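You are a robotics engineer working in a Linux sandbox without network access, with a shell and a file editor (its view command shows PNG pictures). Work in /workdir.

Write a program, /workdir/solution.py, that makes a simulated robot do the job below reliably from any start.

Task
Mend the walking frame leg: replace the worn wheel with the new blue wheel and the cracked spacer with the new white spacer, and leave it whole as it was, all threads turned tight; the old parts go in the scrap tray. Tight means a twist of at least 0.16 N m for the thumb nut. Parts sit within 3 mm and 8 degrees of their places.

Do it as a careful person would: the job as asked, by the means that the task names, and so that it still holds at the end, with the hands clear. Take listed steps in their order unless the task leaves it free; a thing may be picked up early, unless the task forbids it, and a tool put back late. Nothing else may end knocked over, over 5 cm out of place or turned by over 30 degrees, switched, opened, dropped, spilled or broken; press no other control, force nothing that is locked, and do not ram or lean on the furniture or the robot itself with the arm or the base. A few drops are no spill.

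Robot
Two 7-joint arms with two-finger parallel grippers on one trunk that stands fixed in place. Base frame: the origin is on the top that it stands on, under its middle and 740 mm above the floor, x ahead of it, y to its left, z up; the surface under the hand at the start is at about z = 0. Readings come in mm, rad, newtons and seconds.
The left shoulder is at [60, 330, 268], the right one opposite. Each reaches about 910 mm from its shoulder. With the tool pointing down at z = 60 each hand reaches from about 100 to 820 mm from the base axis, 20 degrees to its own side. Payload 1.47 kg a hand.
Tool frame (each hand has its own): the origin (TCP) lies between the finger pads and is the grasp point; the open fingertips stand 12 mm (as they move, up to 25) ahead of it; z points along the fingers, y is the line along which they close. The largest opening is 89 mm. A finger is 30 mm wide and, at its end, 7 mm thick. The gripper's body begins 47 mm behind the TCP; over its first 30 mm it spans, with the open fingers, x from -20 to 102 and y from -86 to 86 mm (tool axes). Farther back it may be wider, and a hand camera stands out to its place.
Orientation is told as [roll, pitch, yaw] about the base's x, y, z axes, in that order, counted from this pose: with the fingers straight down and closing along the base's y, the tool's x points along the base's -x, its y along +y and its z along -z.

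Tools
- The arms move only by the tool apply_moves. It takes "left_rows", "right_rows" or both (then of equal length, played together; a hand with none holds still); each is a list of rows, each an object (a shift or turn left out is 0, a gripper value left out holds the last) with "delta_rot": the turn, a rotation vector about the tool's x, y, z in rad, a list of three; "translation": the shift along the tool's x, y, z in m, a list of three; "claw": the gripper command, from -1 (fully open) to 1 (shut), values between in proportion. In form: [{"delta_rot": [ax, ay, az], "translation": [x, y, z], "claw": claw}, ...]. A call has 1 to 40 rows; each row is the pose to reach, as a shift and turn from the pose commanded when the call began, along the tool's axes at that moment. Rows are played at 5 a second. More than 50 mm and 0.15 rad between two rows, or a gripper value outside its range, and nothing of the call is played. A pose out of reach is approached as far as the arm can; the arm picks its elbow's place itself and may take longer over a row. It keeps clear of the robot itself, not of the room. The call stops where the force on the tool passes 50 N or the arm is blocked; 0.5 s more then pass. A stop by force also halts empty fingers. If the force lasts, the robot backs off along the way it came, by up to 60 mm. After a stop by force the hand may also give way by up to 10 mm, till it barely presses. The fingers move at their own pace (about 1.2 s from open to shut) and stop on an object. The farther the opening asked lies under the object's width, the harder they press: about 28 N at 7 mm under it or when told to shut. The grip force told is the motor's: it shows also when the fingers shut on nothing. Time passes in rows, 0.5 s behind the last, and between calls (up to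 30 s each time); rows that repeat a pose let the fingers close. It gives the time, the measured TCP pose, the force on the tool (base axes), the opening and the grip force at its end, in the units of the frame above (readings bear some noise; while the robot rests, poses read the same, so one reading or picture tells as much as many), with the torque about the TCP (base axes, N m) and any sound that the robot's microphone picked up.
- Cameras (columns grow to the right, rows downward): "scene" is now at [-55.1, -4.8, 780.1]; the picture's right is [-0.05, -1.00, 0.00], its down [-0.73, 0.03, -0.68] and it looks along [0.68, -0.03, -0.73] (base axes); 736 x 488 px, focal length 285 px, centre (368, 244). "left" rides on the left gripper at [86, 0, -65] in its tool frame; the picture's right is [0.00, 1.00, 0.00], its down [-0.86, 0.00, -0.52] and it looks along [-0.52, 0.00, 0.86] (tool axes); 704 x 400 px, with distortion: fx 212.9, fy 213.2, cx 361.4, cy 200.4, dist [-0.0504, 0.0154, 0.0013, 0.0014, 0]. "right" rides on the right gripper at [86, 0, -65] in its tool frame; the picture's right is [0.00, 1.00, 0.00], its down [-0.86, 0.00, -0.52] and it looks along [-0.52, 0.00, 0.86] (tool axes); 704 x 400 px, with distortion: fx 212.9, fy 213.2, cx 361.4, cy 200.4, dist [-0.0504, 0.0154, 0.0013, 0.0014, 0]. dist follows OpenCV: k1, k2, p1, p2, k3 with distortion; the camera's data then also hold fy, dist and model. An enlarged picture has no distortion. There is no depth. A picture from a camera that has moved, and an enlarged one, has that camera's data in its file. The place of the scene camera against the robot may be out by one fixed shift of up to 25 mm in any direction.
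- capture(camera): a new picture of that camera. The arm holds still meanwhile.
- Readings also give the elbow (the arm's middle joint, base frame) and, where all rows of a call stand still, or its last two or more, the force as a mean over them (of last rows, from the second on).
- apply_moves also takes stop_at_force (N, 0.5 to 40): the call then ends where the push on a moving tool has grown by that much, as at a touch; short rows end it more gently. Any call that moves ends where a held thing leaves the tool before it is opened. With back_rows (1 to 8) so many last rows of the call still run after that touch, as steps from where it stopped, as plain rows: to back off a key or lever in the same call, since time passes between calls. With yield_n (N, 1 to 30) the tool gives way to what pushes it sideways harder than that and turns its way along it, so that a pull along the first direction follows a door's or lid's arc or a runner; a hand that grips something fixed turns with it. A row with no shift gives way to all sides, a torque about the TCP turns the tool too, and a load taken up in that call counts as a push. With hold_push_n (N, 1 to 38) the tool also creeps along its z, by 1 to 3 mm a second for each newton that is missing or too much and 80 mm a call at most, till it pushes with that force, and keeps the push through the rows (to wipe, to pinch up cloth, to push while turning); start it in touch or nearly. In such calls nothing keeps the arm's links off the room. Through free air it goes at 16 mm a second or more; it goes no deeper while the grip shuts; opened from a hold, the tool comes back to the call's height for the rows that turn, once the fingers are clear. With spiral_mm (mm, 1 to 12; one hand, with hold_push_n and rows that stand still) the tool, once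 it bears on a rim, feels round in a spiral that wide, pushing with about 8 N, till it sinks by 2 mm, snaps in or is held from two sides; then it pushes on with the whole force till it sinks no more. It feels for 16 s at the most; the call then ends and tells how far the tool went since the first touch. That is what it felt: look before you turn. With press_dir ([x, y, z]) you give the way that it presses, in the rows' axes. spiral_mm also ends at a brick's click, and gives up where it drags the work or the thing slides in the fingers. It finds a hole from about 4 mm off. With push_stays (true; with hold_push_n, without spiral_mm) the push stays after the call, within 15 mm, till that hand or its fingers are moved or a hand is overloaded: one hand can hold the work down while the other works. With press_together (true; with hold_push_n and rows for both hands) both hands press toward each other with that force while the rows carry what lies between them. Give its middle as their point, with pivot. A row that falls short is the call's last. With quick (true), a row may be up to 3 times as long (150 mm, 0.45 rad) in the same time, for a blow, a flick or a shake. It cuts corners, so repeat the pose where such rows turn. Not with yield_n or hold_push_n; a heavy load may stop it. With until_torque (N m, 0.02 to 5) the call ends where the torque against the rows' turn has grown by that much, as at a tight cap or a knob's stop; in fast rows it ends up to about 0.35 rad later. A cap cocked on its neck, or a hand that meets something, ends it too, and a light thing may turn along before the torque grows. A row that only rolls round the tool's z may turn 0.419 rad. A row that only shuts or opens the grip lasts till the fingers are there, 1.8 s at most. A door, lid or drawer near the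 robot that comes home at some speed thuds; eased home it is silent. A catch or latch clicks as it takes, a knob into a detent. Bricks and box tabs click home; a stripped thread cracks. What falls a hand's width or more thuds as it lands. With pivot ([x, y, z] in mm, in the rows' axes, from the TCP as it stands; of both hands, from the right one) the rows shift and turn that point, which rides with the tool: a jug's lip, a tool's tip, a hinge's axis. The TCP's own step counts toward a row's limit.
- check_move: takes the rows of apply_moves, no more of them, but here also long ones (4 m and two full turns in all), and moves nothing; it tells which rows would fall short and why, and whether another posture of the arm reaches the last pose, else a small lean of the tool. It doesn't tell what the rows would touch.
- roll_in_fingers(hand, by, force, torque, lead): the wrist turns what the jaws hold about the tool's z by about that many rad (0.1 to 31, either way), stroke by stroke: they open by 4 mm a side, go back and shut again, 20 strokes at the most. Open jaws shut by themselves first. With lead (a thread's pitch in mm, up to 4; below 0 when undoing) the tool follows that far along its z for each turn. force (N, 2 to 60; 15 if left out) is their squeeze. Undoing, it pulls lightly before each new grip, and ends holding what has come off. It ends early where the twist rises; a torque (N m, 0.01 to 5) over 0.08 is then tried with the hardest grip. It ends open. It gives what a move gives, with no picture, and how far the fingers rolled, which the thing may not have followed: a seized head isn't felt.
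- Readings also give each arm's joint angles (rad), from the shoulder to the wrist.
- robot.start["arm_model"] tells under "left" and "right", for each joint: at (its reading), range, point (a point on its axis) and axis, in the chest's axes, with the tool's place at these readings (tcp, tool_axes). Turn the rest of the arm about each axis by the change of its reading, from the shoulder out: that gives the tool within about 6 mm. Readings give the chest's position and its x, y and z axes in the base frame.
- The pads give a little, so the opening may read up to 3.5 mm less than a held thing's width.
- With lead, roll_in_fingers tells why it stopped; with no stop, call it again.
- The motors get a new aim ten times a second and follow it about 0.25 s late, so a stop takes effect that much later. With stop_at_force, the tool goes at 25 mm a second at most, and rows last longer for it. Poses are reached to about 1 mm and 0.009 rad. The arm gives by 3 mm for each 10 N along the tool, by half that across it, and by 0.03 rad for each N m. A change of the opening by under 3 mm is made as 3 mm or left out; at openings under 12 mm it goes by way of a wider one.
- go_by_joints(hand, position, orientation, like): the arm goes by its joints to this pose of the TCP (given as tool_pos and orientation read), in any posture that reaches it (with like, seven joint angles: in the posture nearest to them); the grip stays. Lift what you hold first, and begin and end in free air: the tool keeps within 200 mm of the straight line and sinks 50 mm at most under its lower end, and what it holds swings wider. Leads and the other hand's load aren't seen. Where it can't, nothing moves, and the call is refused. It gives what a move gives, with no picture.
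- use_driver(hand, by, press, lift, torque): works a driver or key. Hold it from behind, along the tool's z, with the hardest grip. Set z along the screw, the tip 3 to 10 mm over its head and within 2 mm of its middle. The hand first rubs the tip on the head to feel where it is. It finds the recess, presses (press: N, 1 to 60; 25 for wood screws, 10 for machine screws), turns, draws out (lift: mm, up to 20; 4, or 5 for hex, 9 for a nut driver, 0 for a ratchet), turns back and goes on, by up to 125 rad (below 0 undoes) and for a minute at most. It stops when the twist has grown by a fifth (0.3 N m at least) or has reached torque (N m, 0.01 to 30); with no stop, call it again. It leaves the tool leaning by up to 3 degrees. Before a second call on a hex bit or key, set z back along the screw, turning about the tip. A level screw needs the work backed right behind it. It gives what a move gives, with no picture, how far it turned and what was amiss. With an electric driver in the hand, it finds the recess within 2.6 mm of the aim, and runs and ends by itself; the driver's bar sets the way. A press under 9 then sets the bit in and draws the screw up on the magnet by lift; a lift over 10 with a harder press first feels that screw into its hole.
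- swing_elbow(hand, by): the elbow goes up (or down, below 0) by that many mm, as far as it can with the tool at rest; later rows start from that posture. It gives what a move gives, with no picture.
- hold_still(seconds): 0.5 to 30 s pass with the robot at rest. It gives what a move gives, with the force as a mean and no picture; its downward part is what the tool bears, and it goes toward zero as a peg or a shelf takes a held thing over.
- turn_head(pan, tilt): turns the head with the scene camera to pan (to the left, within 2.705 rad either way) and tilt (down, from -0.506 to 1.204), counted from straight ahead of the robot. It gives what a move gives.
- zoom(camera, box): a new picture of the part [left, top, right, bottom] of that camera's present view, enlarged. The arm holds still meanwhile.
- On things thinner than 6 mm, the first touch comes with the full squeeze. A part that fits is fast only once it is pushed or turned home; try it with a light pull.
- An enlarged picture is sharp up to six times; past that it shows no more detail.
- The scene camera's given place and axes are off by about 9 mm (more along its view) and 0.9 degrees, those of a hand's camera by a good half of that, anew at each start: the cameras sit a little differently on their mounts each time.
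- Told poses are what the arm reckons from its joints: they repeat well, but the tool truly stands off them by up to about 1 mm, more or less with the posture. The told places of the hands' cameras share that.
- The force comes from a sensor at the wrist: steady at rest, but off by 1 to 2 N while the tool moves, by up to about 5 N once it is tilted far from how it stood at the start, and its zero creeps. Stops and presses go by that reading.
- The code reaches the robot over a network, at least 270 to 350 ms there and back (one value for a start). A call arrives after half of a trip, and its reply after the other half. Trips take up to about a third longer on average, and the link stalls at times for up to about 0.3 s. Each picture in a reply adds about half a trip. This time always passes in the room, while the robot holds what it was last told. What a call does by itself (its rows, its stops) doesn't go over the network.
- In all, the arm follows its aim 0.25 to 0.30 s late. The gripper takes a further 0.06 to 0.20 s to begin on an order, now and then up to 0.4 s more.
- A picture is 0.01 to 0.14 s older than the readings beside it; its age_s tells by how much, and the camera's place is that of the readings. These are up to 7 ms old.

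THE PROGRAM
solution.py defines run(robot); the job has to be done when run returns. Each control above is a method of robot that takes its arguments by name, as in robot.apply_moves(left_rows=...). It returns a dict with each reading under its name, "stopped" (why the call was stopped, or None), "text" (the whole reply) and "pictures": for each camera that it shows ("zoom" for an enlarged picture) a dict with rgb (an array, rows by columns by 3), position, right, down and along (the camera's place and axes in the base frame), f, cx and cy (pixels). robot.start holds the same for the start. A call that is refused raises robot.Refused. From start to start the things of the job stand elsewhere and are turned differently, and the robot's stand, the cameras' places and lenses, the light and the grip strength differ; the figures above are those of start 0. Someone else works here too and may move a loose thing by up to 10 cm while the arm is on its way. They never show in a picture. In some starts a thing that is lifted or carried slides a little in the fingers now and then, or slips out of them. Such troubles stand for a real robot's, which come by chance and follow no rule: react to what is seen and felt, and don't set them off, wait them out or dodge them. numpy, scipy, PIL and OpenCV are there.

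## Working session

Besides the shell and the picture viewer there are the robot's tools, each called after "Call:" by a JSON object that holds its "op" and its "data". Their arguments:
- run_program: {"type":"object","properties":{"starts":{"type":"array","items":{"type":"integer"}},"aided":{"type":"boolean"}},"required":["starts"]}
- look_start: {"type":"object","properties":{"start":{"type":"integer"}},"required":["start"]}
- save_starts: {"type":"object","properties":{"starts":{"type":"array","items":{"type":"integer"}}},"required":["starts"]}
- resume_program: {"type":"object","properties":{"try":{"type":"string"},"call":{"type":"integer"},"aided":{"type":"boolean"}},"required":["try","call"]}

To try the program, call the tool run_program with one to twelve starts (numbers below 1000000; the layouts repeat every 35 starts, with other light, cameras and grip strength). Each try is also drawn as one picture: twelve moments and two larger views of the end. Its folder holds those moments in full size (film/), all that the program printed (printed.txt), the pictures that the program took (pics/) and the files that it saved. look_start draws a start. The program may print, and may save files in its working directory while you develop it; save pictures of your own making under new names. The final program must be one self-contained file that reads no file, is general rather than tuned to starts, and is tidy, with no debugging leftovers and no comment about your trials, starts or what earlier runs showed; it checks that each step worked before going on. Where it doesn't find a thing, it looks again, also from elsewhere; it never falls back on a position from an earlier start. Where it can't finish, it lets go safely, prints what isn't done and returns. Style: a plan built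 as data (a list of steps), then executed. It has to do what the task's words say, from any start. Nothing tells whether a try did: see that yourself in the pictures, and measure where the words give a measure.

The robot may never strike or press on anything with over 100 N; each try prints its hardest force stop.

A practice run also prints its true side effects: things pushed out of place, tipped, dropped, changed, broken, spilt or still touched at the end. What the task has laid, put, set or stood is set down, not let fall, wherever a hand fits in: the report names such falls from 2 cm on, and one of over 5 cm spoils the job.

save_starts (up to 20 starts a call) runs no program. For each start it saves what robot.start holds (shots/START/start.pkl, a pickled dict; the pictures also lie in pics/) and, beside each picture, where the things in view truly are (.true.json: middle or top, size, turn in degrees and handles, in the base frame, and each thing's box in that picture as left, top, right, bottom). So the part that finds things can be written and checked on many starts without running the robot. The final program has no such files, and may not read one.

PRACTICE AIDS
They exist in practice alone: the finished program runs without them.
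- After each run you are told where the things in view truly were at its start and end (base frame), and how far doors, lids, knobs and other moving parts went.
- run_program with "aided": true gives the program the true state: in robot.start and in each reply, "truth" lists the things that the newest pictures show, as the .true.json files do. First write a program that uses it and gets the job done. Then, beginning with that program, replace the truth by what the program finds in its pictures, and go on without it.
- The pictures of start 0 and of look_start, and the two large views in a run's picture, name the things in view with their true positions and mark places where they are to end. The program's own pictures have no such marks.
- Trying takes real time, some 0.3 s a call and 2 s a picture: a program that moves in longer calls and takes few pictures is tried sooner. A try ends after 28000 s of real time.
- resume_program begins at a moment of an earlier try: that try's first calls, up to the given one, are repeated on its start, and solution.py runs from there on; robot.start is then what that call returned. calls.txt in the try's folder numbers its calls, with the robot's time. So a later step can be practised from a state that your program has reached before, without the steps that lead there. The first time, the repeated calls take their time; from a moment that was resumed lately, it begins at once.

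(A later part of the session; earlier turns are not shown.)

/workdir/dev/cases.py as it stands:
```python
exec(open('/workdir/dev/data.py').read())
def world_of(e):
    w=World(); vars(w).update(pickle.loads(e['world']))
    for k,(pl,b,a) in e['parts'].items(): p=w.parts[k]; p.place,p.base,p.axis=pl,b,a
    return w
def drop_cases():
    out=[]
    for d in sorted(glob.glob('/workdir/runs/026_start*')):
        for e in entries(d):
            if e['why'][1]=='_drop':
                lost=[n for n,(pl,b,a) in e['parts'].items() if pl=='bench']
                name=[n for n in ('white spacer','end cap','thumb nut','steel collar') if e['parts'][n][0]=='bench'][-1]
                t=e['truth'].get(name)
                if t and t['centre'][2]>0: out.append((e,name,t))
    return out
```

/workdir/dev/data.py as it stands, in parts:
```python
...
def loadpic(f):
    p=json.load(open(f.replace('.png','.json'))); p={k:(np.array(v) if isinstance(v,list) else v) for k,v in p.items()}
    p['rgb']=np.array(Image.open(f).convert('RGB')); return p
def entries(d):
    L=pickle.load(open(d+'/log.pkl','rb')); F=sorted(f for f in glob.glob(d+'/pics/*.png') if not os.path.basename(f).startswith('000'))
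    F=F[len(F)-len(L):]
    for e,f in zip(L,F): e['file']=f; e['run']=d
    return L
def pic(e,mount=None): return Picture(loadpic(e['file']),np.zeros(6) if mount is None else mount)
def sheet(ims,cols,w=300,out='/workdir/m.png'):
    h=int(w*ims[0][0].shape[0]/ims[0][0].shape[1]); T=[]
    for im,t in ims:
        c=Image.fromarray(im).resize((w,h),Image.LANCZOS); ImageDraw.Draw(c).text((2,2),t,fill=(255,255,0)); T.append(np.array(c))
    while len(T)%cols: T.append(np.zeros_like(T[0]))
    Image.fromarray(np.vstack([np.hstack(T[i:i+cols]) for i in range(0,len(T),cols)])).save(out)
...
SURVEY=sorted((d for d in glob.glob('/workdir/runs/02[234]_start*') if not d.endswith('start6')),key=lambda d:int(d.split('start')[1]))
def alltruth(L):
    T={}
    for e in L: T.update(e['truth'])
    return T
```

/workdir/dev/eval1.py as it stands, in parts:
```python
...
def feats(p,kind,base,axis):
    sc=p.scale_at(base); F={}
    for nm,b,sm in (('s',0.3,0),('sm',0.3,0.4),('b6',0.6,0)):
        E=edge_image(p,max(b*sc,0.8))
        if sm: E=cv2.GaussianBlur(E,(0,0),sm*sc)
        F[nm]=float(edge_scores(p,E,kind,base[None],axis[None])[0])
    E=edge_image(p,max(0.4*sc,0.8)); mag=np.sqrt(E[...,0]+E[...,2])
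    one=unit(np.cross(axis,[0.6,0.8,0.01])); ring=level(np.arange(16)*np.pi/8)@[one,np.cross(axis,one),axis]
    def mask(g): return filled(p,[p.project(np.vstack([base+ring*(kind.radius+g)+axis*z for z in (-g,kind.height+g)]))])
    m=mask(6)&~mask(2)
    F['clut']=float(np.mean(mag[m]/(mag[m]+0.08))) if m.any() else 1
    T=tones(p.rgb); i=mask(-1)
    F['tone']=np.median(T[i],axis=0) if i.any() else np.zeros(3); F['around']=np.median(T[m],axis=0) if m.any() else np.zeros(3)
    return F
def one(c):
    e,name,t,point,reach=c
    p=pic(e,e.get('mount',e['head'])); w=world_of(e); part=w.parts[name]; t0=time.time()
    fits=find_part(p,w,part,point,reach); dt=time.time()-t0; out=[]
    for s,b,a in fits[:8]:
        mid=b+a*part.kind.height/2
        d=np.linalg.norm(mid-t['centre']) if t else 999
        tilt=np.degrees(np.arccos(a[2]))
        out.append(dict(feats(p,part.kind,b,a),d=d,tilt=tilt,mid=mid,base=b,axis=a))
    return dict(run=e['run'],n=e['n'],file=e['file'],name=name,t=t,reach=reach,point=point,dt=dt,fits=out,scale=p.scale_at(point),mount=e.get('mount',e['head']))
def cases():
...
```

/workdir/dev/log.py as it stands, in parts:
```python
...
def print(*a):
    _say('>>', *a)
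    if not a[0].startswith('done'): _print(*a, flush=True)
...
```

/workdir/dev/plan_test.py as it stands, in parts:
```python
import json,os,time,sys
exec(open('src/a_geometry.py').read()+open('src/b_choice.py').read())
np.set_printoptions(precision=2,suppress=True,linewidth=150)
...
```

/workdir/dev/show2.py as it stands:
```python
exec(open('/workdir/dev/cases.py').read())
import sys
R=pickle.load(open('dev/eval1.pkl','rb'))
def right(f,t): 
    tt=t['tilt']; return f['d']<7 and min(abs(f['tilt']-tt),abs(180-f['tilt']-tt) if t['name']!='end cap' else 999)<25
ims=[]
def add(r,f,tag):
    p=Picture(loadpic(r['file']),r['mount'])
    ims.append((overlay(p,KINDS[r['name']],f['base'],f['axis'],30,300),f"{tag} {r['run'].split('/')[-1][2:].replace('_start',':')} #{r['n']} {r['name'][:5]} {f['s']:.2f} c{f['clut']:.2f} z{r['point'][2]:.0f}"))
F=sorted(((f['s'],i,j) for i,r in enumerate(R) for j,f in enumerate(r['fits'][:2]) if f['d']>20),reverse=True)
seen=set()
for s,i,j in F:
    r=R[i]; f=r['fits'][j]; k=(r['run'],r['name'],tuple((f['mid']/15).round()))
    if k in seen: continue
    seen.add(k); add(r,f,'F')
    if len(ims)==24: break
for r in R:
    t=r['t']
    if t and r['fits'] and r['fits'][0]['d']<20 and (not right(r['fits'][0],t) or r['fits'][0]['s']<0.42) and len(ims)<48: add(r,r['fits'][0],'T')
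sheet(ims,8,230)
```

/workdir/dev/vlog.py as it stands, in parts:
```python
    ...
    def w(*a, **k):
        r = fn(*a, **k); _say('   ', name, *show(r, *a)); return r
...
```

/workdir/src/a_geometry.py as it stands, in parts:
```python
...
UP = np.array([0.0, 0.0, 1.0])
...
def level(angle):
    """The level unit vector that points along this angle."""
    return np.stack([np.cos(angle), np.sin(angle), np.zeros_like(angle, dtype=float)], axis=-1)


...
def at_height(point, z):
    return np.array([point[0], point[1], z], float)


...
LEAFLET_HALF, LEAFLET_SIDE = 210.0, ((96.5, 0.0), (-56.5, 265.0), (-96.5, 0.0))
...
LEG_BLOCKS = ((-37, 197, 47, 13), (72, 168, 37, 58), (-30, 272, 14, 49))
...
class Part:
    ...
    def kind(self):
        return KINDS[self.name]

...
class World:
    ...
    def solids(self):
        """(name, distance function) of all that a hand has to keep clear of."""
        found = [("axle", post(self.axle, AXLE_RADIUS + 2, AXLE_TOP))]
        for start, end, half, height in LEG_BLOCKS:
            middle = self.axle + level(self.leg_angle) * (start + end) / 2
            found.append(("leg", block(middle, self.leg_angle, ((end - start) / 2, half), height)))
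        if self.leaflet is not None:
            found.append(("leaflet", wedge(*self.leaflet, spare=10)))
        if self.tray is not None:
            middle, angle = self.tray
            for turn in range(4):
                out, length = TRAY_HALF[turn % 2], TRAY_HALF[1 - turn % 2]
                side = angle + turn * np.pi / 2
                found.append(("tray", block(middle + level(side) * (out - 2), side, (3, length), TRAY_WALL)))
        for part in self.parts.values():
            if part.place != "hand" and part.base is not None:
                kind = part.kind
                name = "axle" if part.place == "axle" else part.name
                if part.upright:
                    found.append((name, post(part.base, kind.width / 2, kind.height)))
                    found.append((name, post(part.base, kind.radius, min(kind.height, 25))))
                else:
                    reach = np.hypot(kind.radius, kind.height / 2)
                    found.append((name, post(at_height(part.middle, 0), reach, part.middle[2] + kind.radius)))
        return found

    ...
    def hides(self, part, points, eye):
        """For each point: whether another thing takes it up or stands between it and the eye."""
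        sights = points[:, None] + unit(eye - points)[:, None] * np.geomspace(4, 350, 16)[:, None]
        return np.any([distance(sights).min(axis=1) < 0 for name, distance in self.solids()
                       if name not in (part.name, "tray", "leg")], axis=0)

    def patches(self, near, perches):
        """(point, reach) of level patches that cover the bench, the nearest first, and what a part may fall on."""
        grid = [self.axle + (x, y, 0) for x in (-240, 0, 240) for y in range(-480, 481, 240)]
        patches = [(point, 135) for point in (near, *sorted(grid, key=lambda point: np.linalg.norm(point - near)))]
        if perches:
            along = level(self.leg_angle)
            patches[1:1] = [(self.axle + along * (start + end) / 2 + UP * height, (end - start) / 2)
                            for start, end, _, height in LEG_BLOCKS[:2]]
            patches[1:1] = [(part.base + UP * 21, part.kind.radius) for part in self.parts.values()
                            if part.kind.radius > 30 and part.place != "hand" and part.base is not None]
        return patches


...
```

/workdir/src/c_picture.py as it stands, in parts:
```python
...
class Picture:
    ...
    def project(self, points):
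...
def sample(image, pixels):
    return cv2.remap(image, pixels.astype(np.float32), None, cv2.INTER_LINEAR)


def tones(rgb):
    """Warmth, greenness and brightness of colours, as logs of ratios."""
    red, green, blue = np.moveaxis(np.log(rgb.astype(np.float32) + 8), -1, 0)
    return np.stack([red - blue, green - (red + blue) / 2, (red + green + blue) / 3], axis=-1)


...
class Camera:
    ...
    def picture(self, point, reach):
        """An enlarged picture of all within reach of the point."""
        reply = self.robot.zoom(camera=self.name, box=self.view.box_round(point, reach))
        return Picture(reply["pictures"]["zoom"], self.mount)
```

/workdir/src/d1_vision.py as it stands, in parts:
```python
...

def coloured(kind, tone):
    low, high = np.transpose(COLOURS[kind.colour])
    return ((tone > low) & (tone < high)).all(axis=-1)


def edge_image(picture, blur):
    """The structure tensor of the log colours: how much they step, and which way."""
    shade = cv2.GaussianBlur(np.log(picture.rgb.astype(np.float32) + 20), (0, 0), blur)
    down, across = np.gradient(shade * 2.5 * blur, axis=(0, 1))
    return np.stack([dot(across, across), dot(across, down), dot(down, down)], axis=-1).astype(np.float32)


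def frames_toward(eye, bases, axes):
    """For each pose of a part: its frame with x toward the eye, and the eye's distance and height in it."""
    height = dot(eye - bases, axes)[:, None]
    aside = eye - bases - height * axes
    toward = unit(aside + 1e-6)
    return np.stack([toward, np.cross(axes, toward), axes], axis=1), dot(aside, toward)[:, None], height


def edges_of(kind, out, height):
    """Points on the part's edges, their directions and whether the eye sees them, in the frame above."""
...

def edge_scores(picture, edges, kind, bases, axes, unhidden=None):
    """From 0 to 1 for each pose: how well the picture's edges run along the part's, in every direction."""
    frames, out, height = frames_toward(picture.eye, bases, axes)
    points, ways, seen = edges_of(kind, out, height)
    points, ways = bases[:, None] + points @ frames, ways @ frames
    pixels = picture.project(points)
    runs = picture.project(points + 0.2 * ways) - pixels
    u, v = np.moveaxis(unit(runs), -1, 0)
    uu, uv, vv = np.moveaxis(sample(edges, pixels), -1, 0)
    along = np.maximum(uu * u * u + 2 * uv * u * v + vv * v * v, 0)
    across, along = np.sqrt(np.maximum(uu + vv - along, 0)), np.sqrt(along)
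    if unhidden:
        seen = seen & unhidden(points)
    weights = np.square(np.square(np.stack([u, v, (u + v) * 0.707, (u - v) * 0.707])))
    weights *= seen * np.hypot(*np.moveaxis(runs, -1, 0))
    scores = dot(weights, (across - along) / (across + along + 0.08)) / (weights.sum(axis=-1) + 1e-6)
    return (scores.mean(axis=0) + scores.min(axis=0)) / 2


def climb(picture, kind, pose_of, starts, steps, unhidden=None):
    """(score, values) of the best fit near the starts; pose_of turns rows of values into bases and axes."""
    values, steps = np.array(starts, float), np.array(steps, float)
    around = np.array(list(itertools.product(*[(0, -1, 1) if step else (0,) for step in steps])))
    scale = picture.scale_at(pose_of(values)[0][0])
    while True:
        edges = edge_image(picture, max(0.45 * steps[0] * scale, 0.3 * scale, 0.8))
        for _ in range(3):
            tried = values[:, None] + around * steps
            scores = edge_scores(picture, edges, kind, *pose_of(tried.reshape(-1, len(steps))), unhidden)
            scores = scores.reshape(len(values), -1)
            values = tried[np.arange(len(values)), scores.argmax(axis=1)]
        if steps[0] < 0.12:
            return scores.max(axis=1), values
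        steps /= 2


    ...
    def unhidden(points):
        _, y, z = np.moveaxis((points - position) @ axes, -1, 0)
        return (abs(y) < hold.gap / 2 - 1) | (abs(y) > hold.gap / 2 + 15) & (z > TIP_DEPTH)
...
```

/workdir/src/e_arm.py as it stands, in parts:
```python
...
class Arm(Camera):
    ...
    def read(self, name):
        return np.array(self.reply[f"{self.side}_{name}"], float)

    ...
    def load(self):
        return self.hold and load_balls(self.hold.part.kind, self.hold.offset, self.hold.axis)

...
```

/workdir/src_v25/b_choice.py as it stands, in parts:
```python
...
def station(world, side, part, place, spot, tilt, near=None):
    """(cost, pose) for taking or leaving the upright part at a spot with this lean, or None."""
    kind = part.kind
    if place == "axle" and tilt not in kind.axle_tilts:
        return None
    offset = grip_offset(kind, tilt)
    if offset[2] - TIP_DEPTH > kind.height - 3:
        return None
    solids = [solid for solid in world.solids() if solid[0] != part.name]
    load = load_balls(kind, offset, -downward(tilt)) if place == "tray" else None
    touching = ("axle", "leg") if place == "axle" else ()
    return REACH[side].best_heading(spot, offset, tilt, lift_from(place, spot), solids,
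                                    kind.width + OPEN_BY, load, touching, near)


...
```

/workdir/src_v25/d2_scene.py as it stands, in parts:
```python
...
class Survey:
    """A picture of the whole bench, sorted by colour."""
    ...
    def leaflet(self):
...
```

View /workdir/m.png

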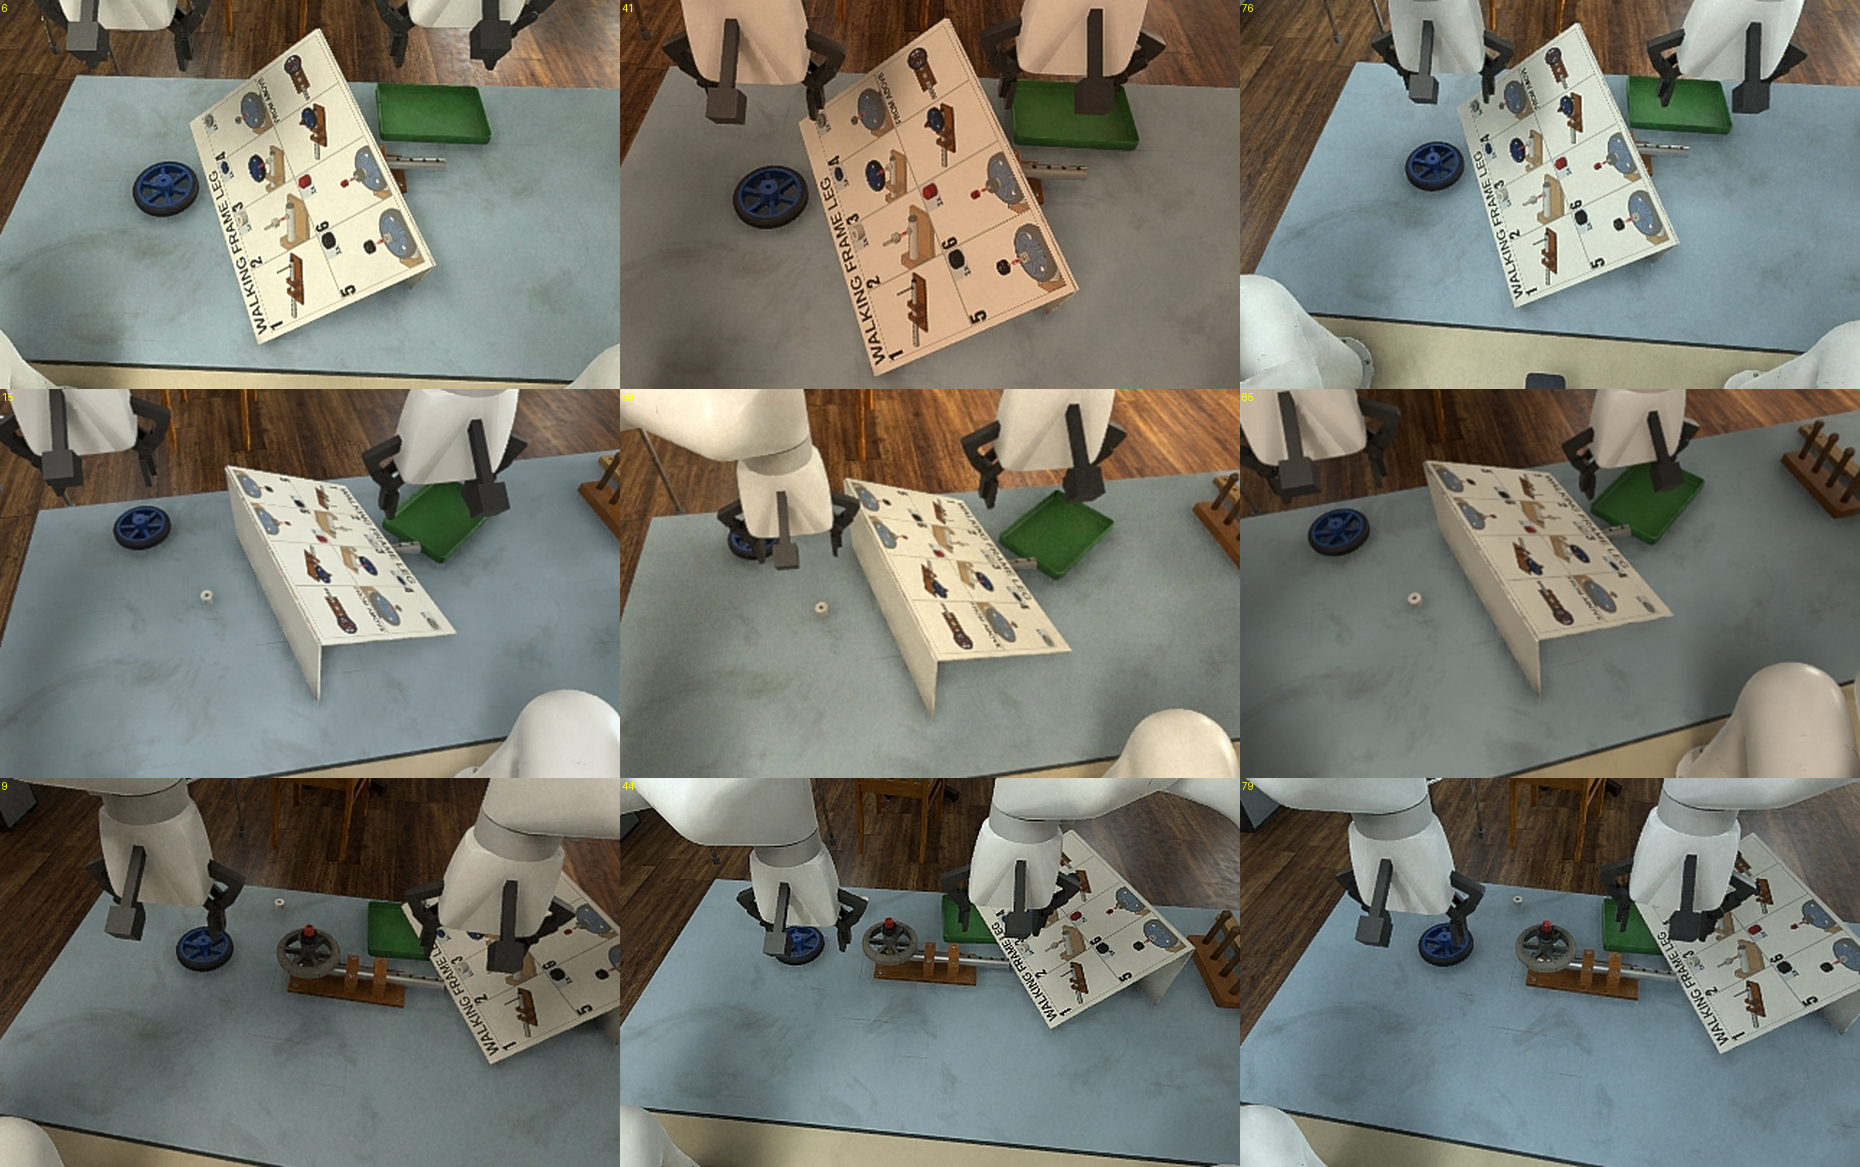

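```bash
cd /workdir
python3 - <<'EOF'
p='src/d1_vision.py'; s=open(p).read()
old=s[s.index("def edge_scores("):s.index("def climb(")]
new='''def edge_scores(picture, edges, kind, bases, axes, unhidden=None):
    """From 0 to 1 for each pose: how well the picture's edges run along the part's, on all its sides."""
    frames, out, height = frames_toward(picture.eye, bases, axes)
    points, ways, seen = edges_of(kind, out, height)
    points, ways = bases[:, None] + points @ frames, ways @ frames
    pixels = picture.project(points)
    u, v = np.moveaxis(picture.project(points + 0.2 * ways) - pixels, -1, 0)
    length = np.hypot(u, v) + 1e-9
    u, v = u / length, v / length
    uu, uv, vv = np.moveaxis(sample(edges, pixels), -1, 0)
    along = np.maximum(uu * u * u + 2 * uv * u * v + vv * v * v, 0)
    across, along = np.sqrt(np.maximum(uu + vv - along, 0)), np.sqrt(along)
    if unhidden:
        seen = seen & unhidden(points)
    x, y = np.moveaxis(pixels - picture.project(bases + axes * kind.height / 2)[:, None], -1, 0)
    outward = np.stack([v, -u], axis=-1) * np.sign(x * v - y * u)[..., None]
    sides = np.maximum(outward @ COMPASS - 0.7, 0) * (seen * length)[..., None]
    scores = np.einsum("nk,nks->ns", (across - along) / (across + along + 0.08), sides) / (sides.sum(axis=1) + 1e-6)
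    return np.sort(scores, axis=1) @ SIDE_WEIGHTS


'''
s=s.replace(old,new)
s=s.replace('''

def coloured(''','''COMPASS = level(np.arange(8) * np.pi / 4)[:, :2].T
SIDE_WEIGHTS = np.array([3, 3, 3, 2, 2, 1, 1, 1]) / 16      # the worst sides of an outline count most


def coloured(''')
open(p,'w').write(s)
p='src/a_geometry.py'; s=open(p).read()
s=s.replace('''        for start, end, half, height in LEG_BLOCKS:
            middle = self.axle + level(self.leg_angle) * (start + end) / 2
            found.append(("leg", block''','''        for name, (start, end, half, height) in zip(("cradle", "cradle", "tube"), LEG_BLOCKS):
            middle = self.axle + level(self.leg_angle) * (start + end) / 2
            found.append((name, block''').replace('(part.name, "tray", "leg")','(part.name, "tray", "cradle")')
s=s.replace('''            along = level(self.leg_angle)
            patches[1:1] = [(self.axle + along * (start + end) / 2 + UP * height, (end - start) / 2)
                            for start, end, _, height in LEG_BLOCKS[:2]]
''','''            start, end, _, height = LEG_BLOCKS[0]
            patches.insert(1, (self.axle + level(self.leg_angle) * (start + end) / 2 + UP * height, (end - start) / 2))
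''')
open(p,'w').write(s)
p='src/b_choice.py'; s=open(p).read()
s=s.replace('("axle", "leg")','("axle", "cradle", "tube")'); open(p,'w').write(s)
p='dev/eval1.py'; s=open(p).read()
s=s.replace("    F['tone']","    global SIDE_WEIGHTS; keep=SIDE_WEIGHTS; SIDE_WEIGHTS=np.eye(8); F['sides']=edge_scores(p,edge_image(p,max(0.4*sc,0.8)),kind,base[None],axis[None])[0]; SIDE_WEIGHTS=keep\n    F['tone']") if False else s
s=s.replace("    return F\n","    keep=globals()['SIDE_WEIGHTS']; globals()['SIDE_WEIGHTS']=np.eye(8); F['sides']=edge_scores(p,E,kind,base[None],axis[None])[0]; globals()['SIDE_WEIGHTS']=keep\n    return F\n")
s=s.replace("part=w.parts[name]; t0","part=w.parts[name]\n    for n,tt in e['truth'].items():\n        if n in w.parts and n!=name and w.parts[n].base is None: w.parts[n].base=at_height(tt['centre'],0)\n    t0")
open(p,'w').write(s)
p='dev/show1.py'; s=open(p).read()
s=re.sub(r"S=\{.*","S={'s':lambda f:f['s'],'mean':lambda f:f['sides'].mean(),'low4':lambda f:f['sides'][:4].mean(),'low2':lambda f:f['sides'][:2].mean()}",s) if (re:=__import__('re')) else s
open(p,'w').write(s)
EOF
export OMP_NUM_THREADS=1 OPENBLAS_NUM_THREADS=1; python3 dev/eval1.py && python3 dev/show1.py && python3 dev/show2.py
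```

```text
370
mean dt 0.8906765067899549 3.630455732345581
end ca s     n28 miss2 true[0.28 0.51 0.58 0.61] false[-1. -1. -1.] wrongrest0 | n21 miss2 true[0.3  0.39 0.45 0.48] false[-1. -1. -1.] wrongrest4
end ca mean  n28 miss2 true[0.34 0.54 0.62 0.66] false[-1. -1. -1.] wrongrest0 | n21 miss2 true[0.38 0.43 0.48 0.53] false[-1. -1. -1.] wrongrest3
end ca low4  n28 miss2 true[0.24 0.44 0.54 0.58] false[-1. -1. -1.] wrongrest0 | n21 miss2 true[0.27 0.35 0.41 0.44] false[-1. -1. -1.] wrongrest5
end ca low2  n28 miss2 true[0.11 0.38 0.49 0.52] false[-1. -1. -1.] wrongrest1 | n21 miss2 true[0.23 0.25 0.34 0.39] false[-1. -1. -1.] wrongrest6
thumb  s     n18 miss0 true[0.32 0.47 0.53 0.58] false[-1.   -0.65  0.22] wrongrest0 | n10 miss0 true[0.44 0.47 0.62 0.64] false[0.19 0.23 0.36] wrongrest0
thumb  mean  n18 miss0 true[0.4  0.53 0.59 0.63] false[-1.   -0.64  0.26] wrongrest0 | n10 miss0 true[0.47 0.49 0.66 0.67] false[0.24 0.31 0.44] wrongrest0
thumb  low4  n18 miss0 true[0.27 0.42 0.51 0.57] false[-1.   -0.65  0.19] wrongrest0 | n10 miss0 true[0.41 0.44 0.54 0.61] false[0.15 0.18 0.3 ] wrongrest0
thumb  low2  n18 miss0 true[0.19 0.25 0.44 0.54] false[-1.   -0.66  0.15] wrongrest1 | n10 miss0 true[0.37 0.41 0.49 0.57] false[0.1  0.15 0.29] wrongrest0
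white  s     n15 miss12 true[0.14 0.38 0.46 0.52] false[-1.    0.12  0.2 ] wrongrest0 | n22 miss6 true[0.19 0.47 0.5  0.6 ] false[0.24 0.26 0.44] wrongrest1
white  mean  n15 miss12 true[0.19 0.44 0.53 0.59] false[-1.    0.14  0.27] wrongrest0 | n22 miss6 true[0.24 0.5  0.56 0.63] false[0.28 0.34 0.46] wrongrest0
white  low4  n15 miss12 true[0.07 0.31 0.45 0.5 ] false[-1.    0.05  0.25] wrongrest1 | n22 miss6 true[0.14 0.41 0.46 0.56] false[0.18 0.23 0.43] wrongrest1
white  low2  n15 miss12 true[0.05 0.2  0.39 0.44] false[-1.   -0.01  0.24] wrongrest1 | n22 miss6 true[0.07 0.33 0.42 0.54] false[0.15 0.19 0.42] wrongrest1
steel  s     n20 miss6 true[0.39 0.46 0.49 0.53] false[-1.    0.09  0.16] wrongrest0 | n13 miss2 true[0.24 0.35 0.36 0.49] false[0.25 0.3  0.55] wrongrest1
steel  mean  n20 miss6 true[0.42 0.5  0.53 0.58] false[-1.    0.15  0.27] wrongrest0 | n13 miss2 true[0.31 0.38 0.41 0.53] false[0.31 0.36 0.59] wrongrest1
steel  low4  n20 miss6 true[0.29 0.41 0.47 0.5 ] false[-1.    0.04  0.12] wrongrest0 | n13 miss2 true[0.16 0.31 0.32 0.44] false[0.22 0.26 0.5 ] wrongrest1
steel  low2  n20 miss6 true[0.15 0.33 0.41 0.45] false[-1.    0.02  0.05] wrongrest1 | n13 miss2 true[0.09 0.24 0.3  0.41] false[0.18 0.24 0.46] wrongrest1
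```

View /workdir/m.png

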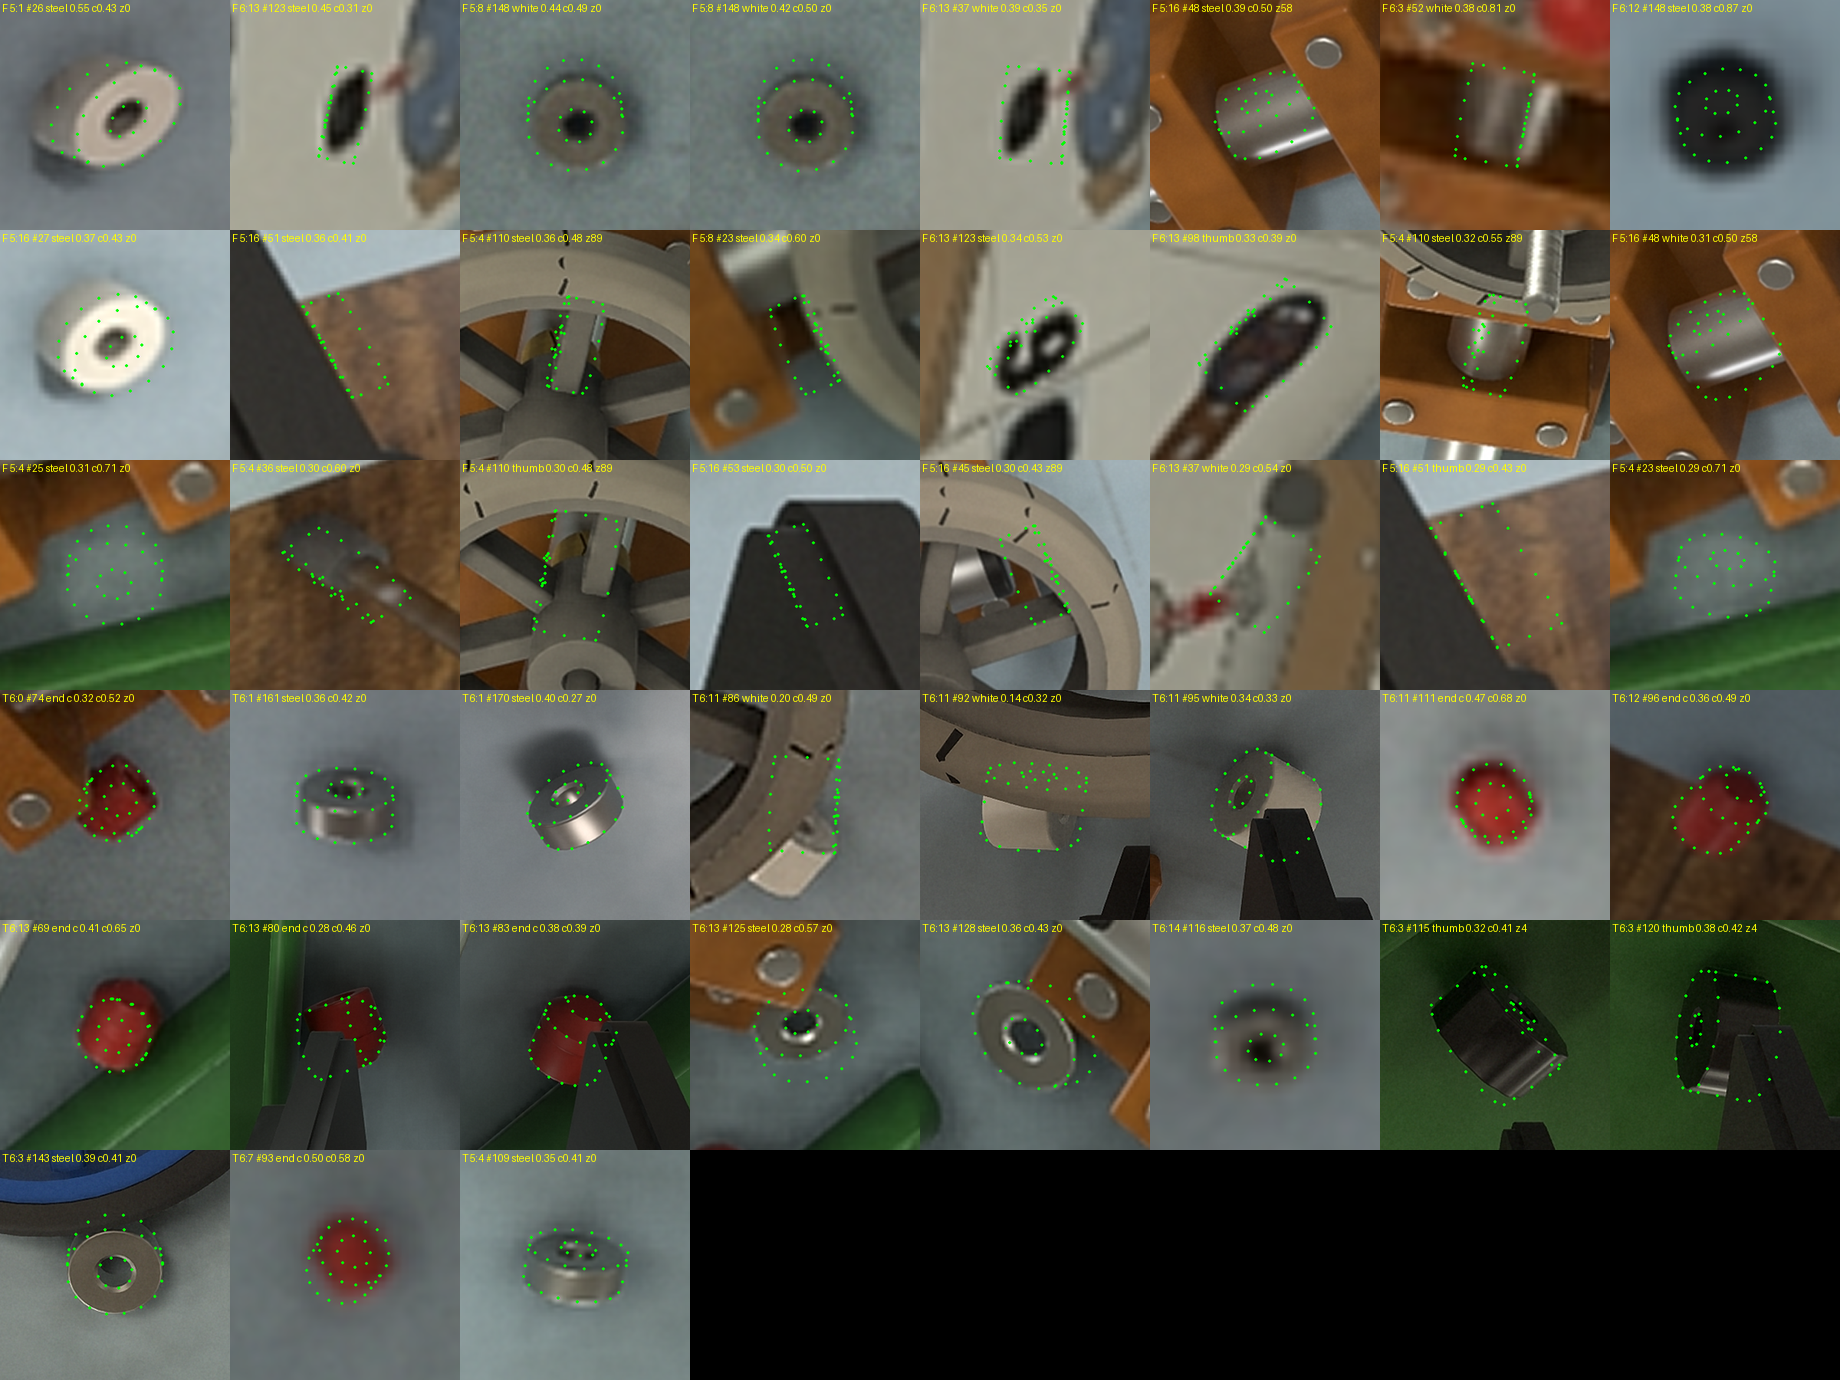

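```bash
cd /workdir && cat > t.py <<'EOF'
exec(open('dev/cases.py').read())
R=pickle.load(open('dev/eval1.pkl','rb'))
ims=[]
for run,n in (('026_start13',123),('026_start13',98),('026_start17',122),('026_start3',52)):
    e=[e for e in entries('runs/'+run) if e['n']==n][0]; w=world_of(e); p=pic(e,e['mount'])
    print(w.leaflet[0], np.degrees(np.arctan2(*w.leaflet[1][1::-1,0])), e['truth'].get('leaflet'), [f['mid'] for r in R if r['n']==n and r['run'].endswith(run) for f in r['fits'][:1]])
    im=Image.fromarray(p.rgb); D=ImageDraw.Draw(im)
    for (a,b) in ((0,1),(0,0),(1,1)):
        for v1,v2 in ((-210,-210),(210,210)) if a!=b else ((-210,210),):
            P=np.linspace([LEAFLET_SIDE[a][0],v1,LEAFLET_SIDE[a][1]],[LEAFLET_SIDE[b][0],v2,LEAFLET_SIDE[b][1]],40)@w.leaflet[1].T+w.leaflet[0]
            for q in p.project(P): D.ellipse([q[0]-2,q[1]-2,q[0]+2,q[1]+2],fill=(0,255,0))
    ims.append((np.array(im),run))
sheet(ims,2,600)
EOF
python3 t.py
```

```text
[161.25 -28.75   0.  ] 1.0742958658702935 {'name': 'leaflet', 'centre': [407.0, 144.0, 133.0], 'size': [420.0, 193.0, 265.0], 'yaw': 86.0, 'tilt': 0, 'foot_top_z': [0.0, 265.0]} [array([453.66, -44.23,  12.  ])]
[161.25 -28.75   0.  ] 1.0742958658702935 {'name': 'leaflet', 'centre': [412.0, 141.0, 133.0], 'size': [420.0, 193.0, 265.0], 'yaw': 85.0, 'tilt': 0, 'foot_top_z': [0.0, 265.0]} [array([492.16, 297.89,  15.8 ])]
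[315.   -7.5   0. ] 2.1485917317405874 {'name': 'leaflet', 'centre': [315.0, -7.0, 133.0], 'size': [420.0, 193.0, 265.0], 'yaw': 91.0, 'tilt': 0, 'foot_top_z': [0.0, 265.0]} [array([ 439.42, -227.79,    4.5 ])]
[318.75  35.     0.  ] 9.131514859897495 {'name': 'leaflet', 'centre': [310.0, 33.0, 133.0], 'size': [420.0, 193.0, 265.0], 'yaw': 99.0, 'tilt': 0, 'foot_top_z': [0.0, 265.0]} [array([535.33, -60.92,  12.  ])]
```

View /workdir/m.png

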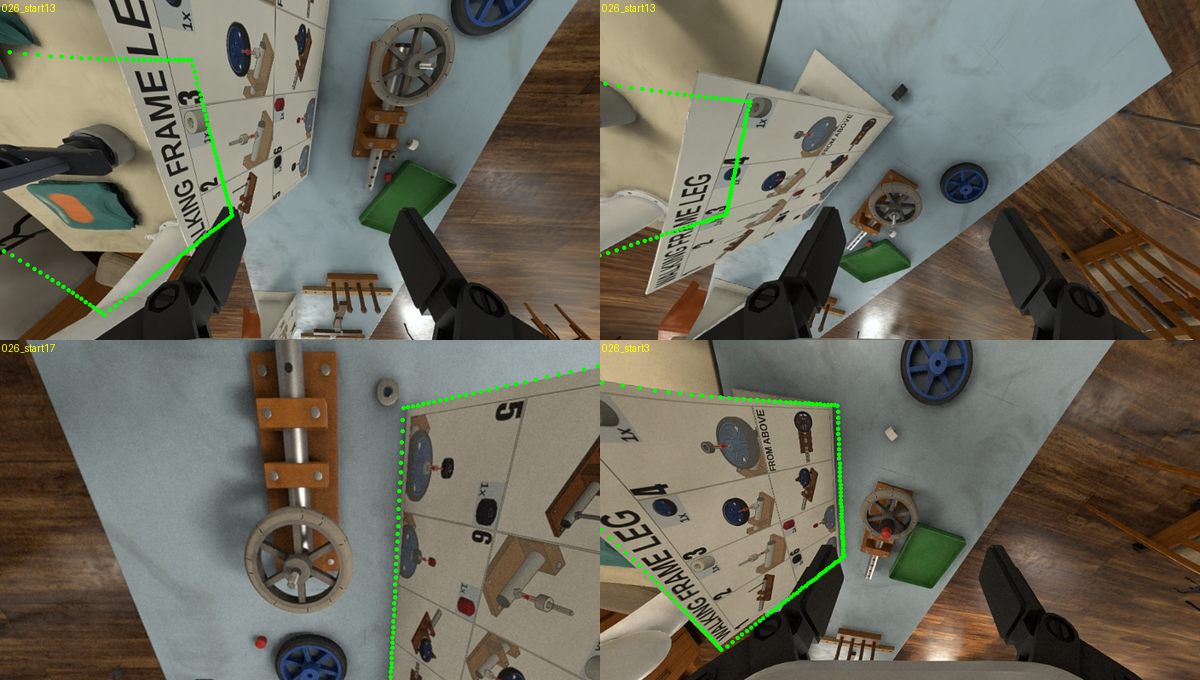

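```bash
cd /workdir && cat > t.py <<'EOF'
exec(open('dev/cases.py').read())
ims=[]
for d in sorted(glob.glob('runs/02[56]_*')):
    L=entries(d); w=world_of(L[-1]); t=[e['truth']['leaflet'] for e in L if 'leaflet' in e['truth']]
    print(d[5:],w.leaflet[0][:2], t and t[0]['centre'][:2],end=' | ')
    if d[5:] in ('026_start13','026_start3'):
        p=pic(L[1]); S=Survey(p)
        m=np.stack([S.cream,S.bare,S.wood],-1).astype(np.uint8)*255
        ims+=[(p.rgb,d),(m,'')]
sheet(ims,2,700)
EOF
python3 t.py
```

```text
025_start0 [ 410.62 -190.62] [403.0, -186.0] | 025_start1 [392.5  -53.75] [382.0, -53.0] | 025_start11 [279.38 -50.62] [279.0, -49.0] | 025_start13 [415.   139.38] [412.0, 141.0] | 025_start16 [387.5 -87.5] [381.0, -89.0] | 025_start2 [325.62  16.25] [323.0, 16.0] | 025_start4 [288.75   8.75] [290.0, 2.0] | 025_start8 [365.62 -65.62] [355.0, -66.0] | 026_start0 [ 410.   -190.62] [403.0, -186.0] | 026_start1 [392.5  -54.38] [382.0, -53.0] | 026_start10 [328.12  -6.88] [325.0, -6.0] | 026_start11 [280.   -50.62] [279.0, -49.0] | 026_start12 [296.88  32.5 ] [294.0, 31.0] | 026_start13 [161.25 -28.75] [412.0, 141.0] | 026_start14 [ 281.25 -141.25] [281.0, -139.0] | 026_start17 [315.   -7.5] [316.0, -7.0] | 026_start2 [325.62  15.62] [323.0, 16.0] | 026_start3 [318.75  35.  ] [310.0, 33.0] | 026_start5 [ 417.5  -116.25] [414.0, -114.0] | 026_start7 [392.5  -54.38] [384.0, -55.0] | 
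```

View /workdir/m.png

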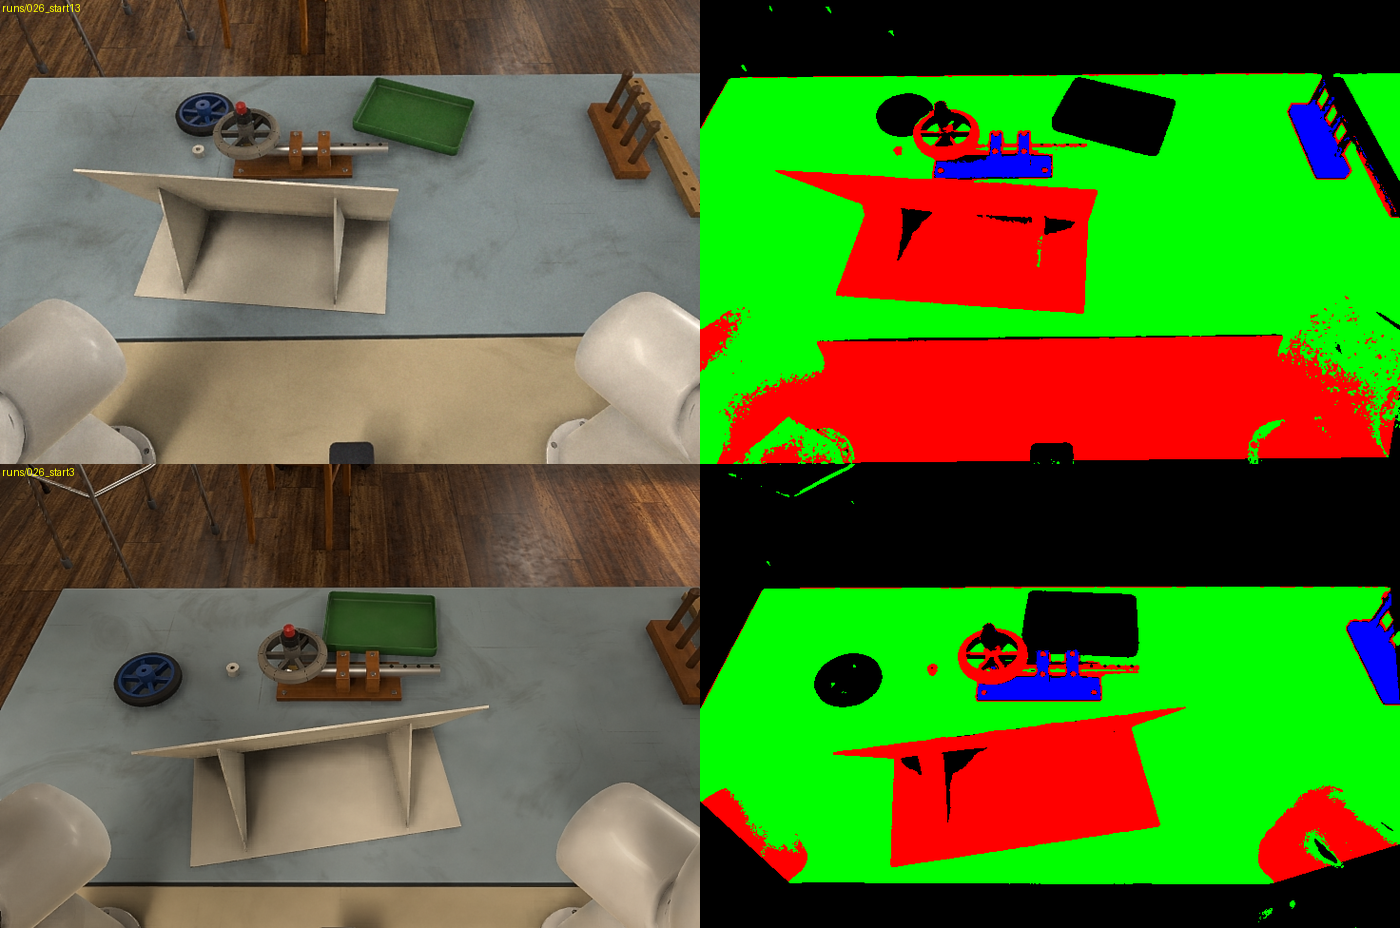

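```bash
cd /workdir && cat > t.py <<'EOF'
exec(open('dev/cases.py').read())
out=[]
for d in SURVEY:
    L=entries(d); p=pic(L[1])
    xs=np.arange(100,260,2.); P=np.stack([xs,0*xs,0*xs],-1)
    v=np.mean([tones(sample(p.rgb,p.project(P+[0,y,0])[None]))[0][:,2] for y in range(-60,61,20)],axis=0)
    out.append(int(xs[v.argmin()]))
print(out)
ims=[]
for d in ('runs/022_start9','runs/022_start6'):
    L=entries(d); print([(e['n'],e['cam']) for e in L][-3:], {k:(t.get('centre',t.get('top')),t.get('yaw'),t.get('tilt')) for k,t in alltruth(L).items()})
    ims.append((loadpic(L[1]['file'])['rgb'],d))
sheet(ims,2,850)
EOF
python3 t.py
```

```text
[112, 102, 176, 152, 150, 104, 206, 212, 196, 216, 188, 172, 120, 154, 236, 162, 164, 236, 244, 100, 204, 146, 222, 208, 202, 198, 154, 154, 176, 158, 128, 222, 210]
[(67, 'left'), (69, 'left'), (71, 'left')] {'white spacer': ([801.0, 188.0, 8.0], -138.0, 0), 'blue wheel': ([625.0, 322.0, 19.0], 22.0, 0), 'steel collar': ([590.0, 90.0, 111.0], 90.0, 0), 'thumb nut': ([590.0, 90.0, 124.0], 90.0, 0), 'end cap': ([590.0, 90.0, 144.0], 90.0, 0), 'worn wheel': ([590.0, 90.0, 87.0], 90.0, 0), 'cracked spacer': ([590.0, 90.0, 60.0], 90.0, 0), 'scrap tray': ([759.0, -141.0, 13.0], 94.0, 0)}
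[(4, 'scene'), (5, 'scene')] {'blue wheel': ([482.0, 254.0, 19.0], 139.0, 0), 'scrap tray': ([708.0, -286.0, 4.0], 89.0, None)}
```

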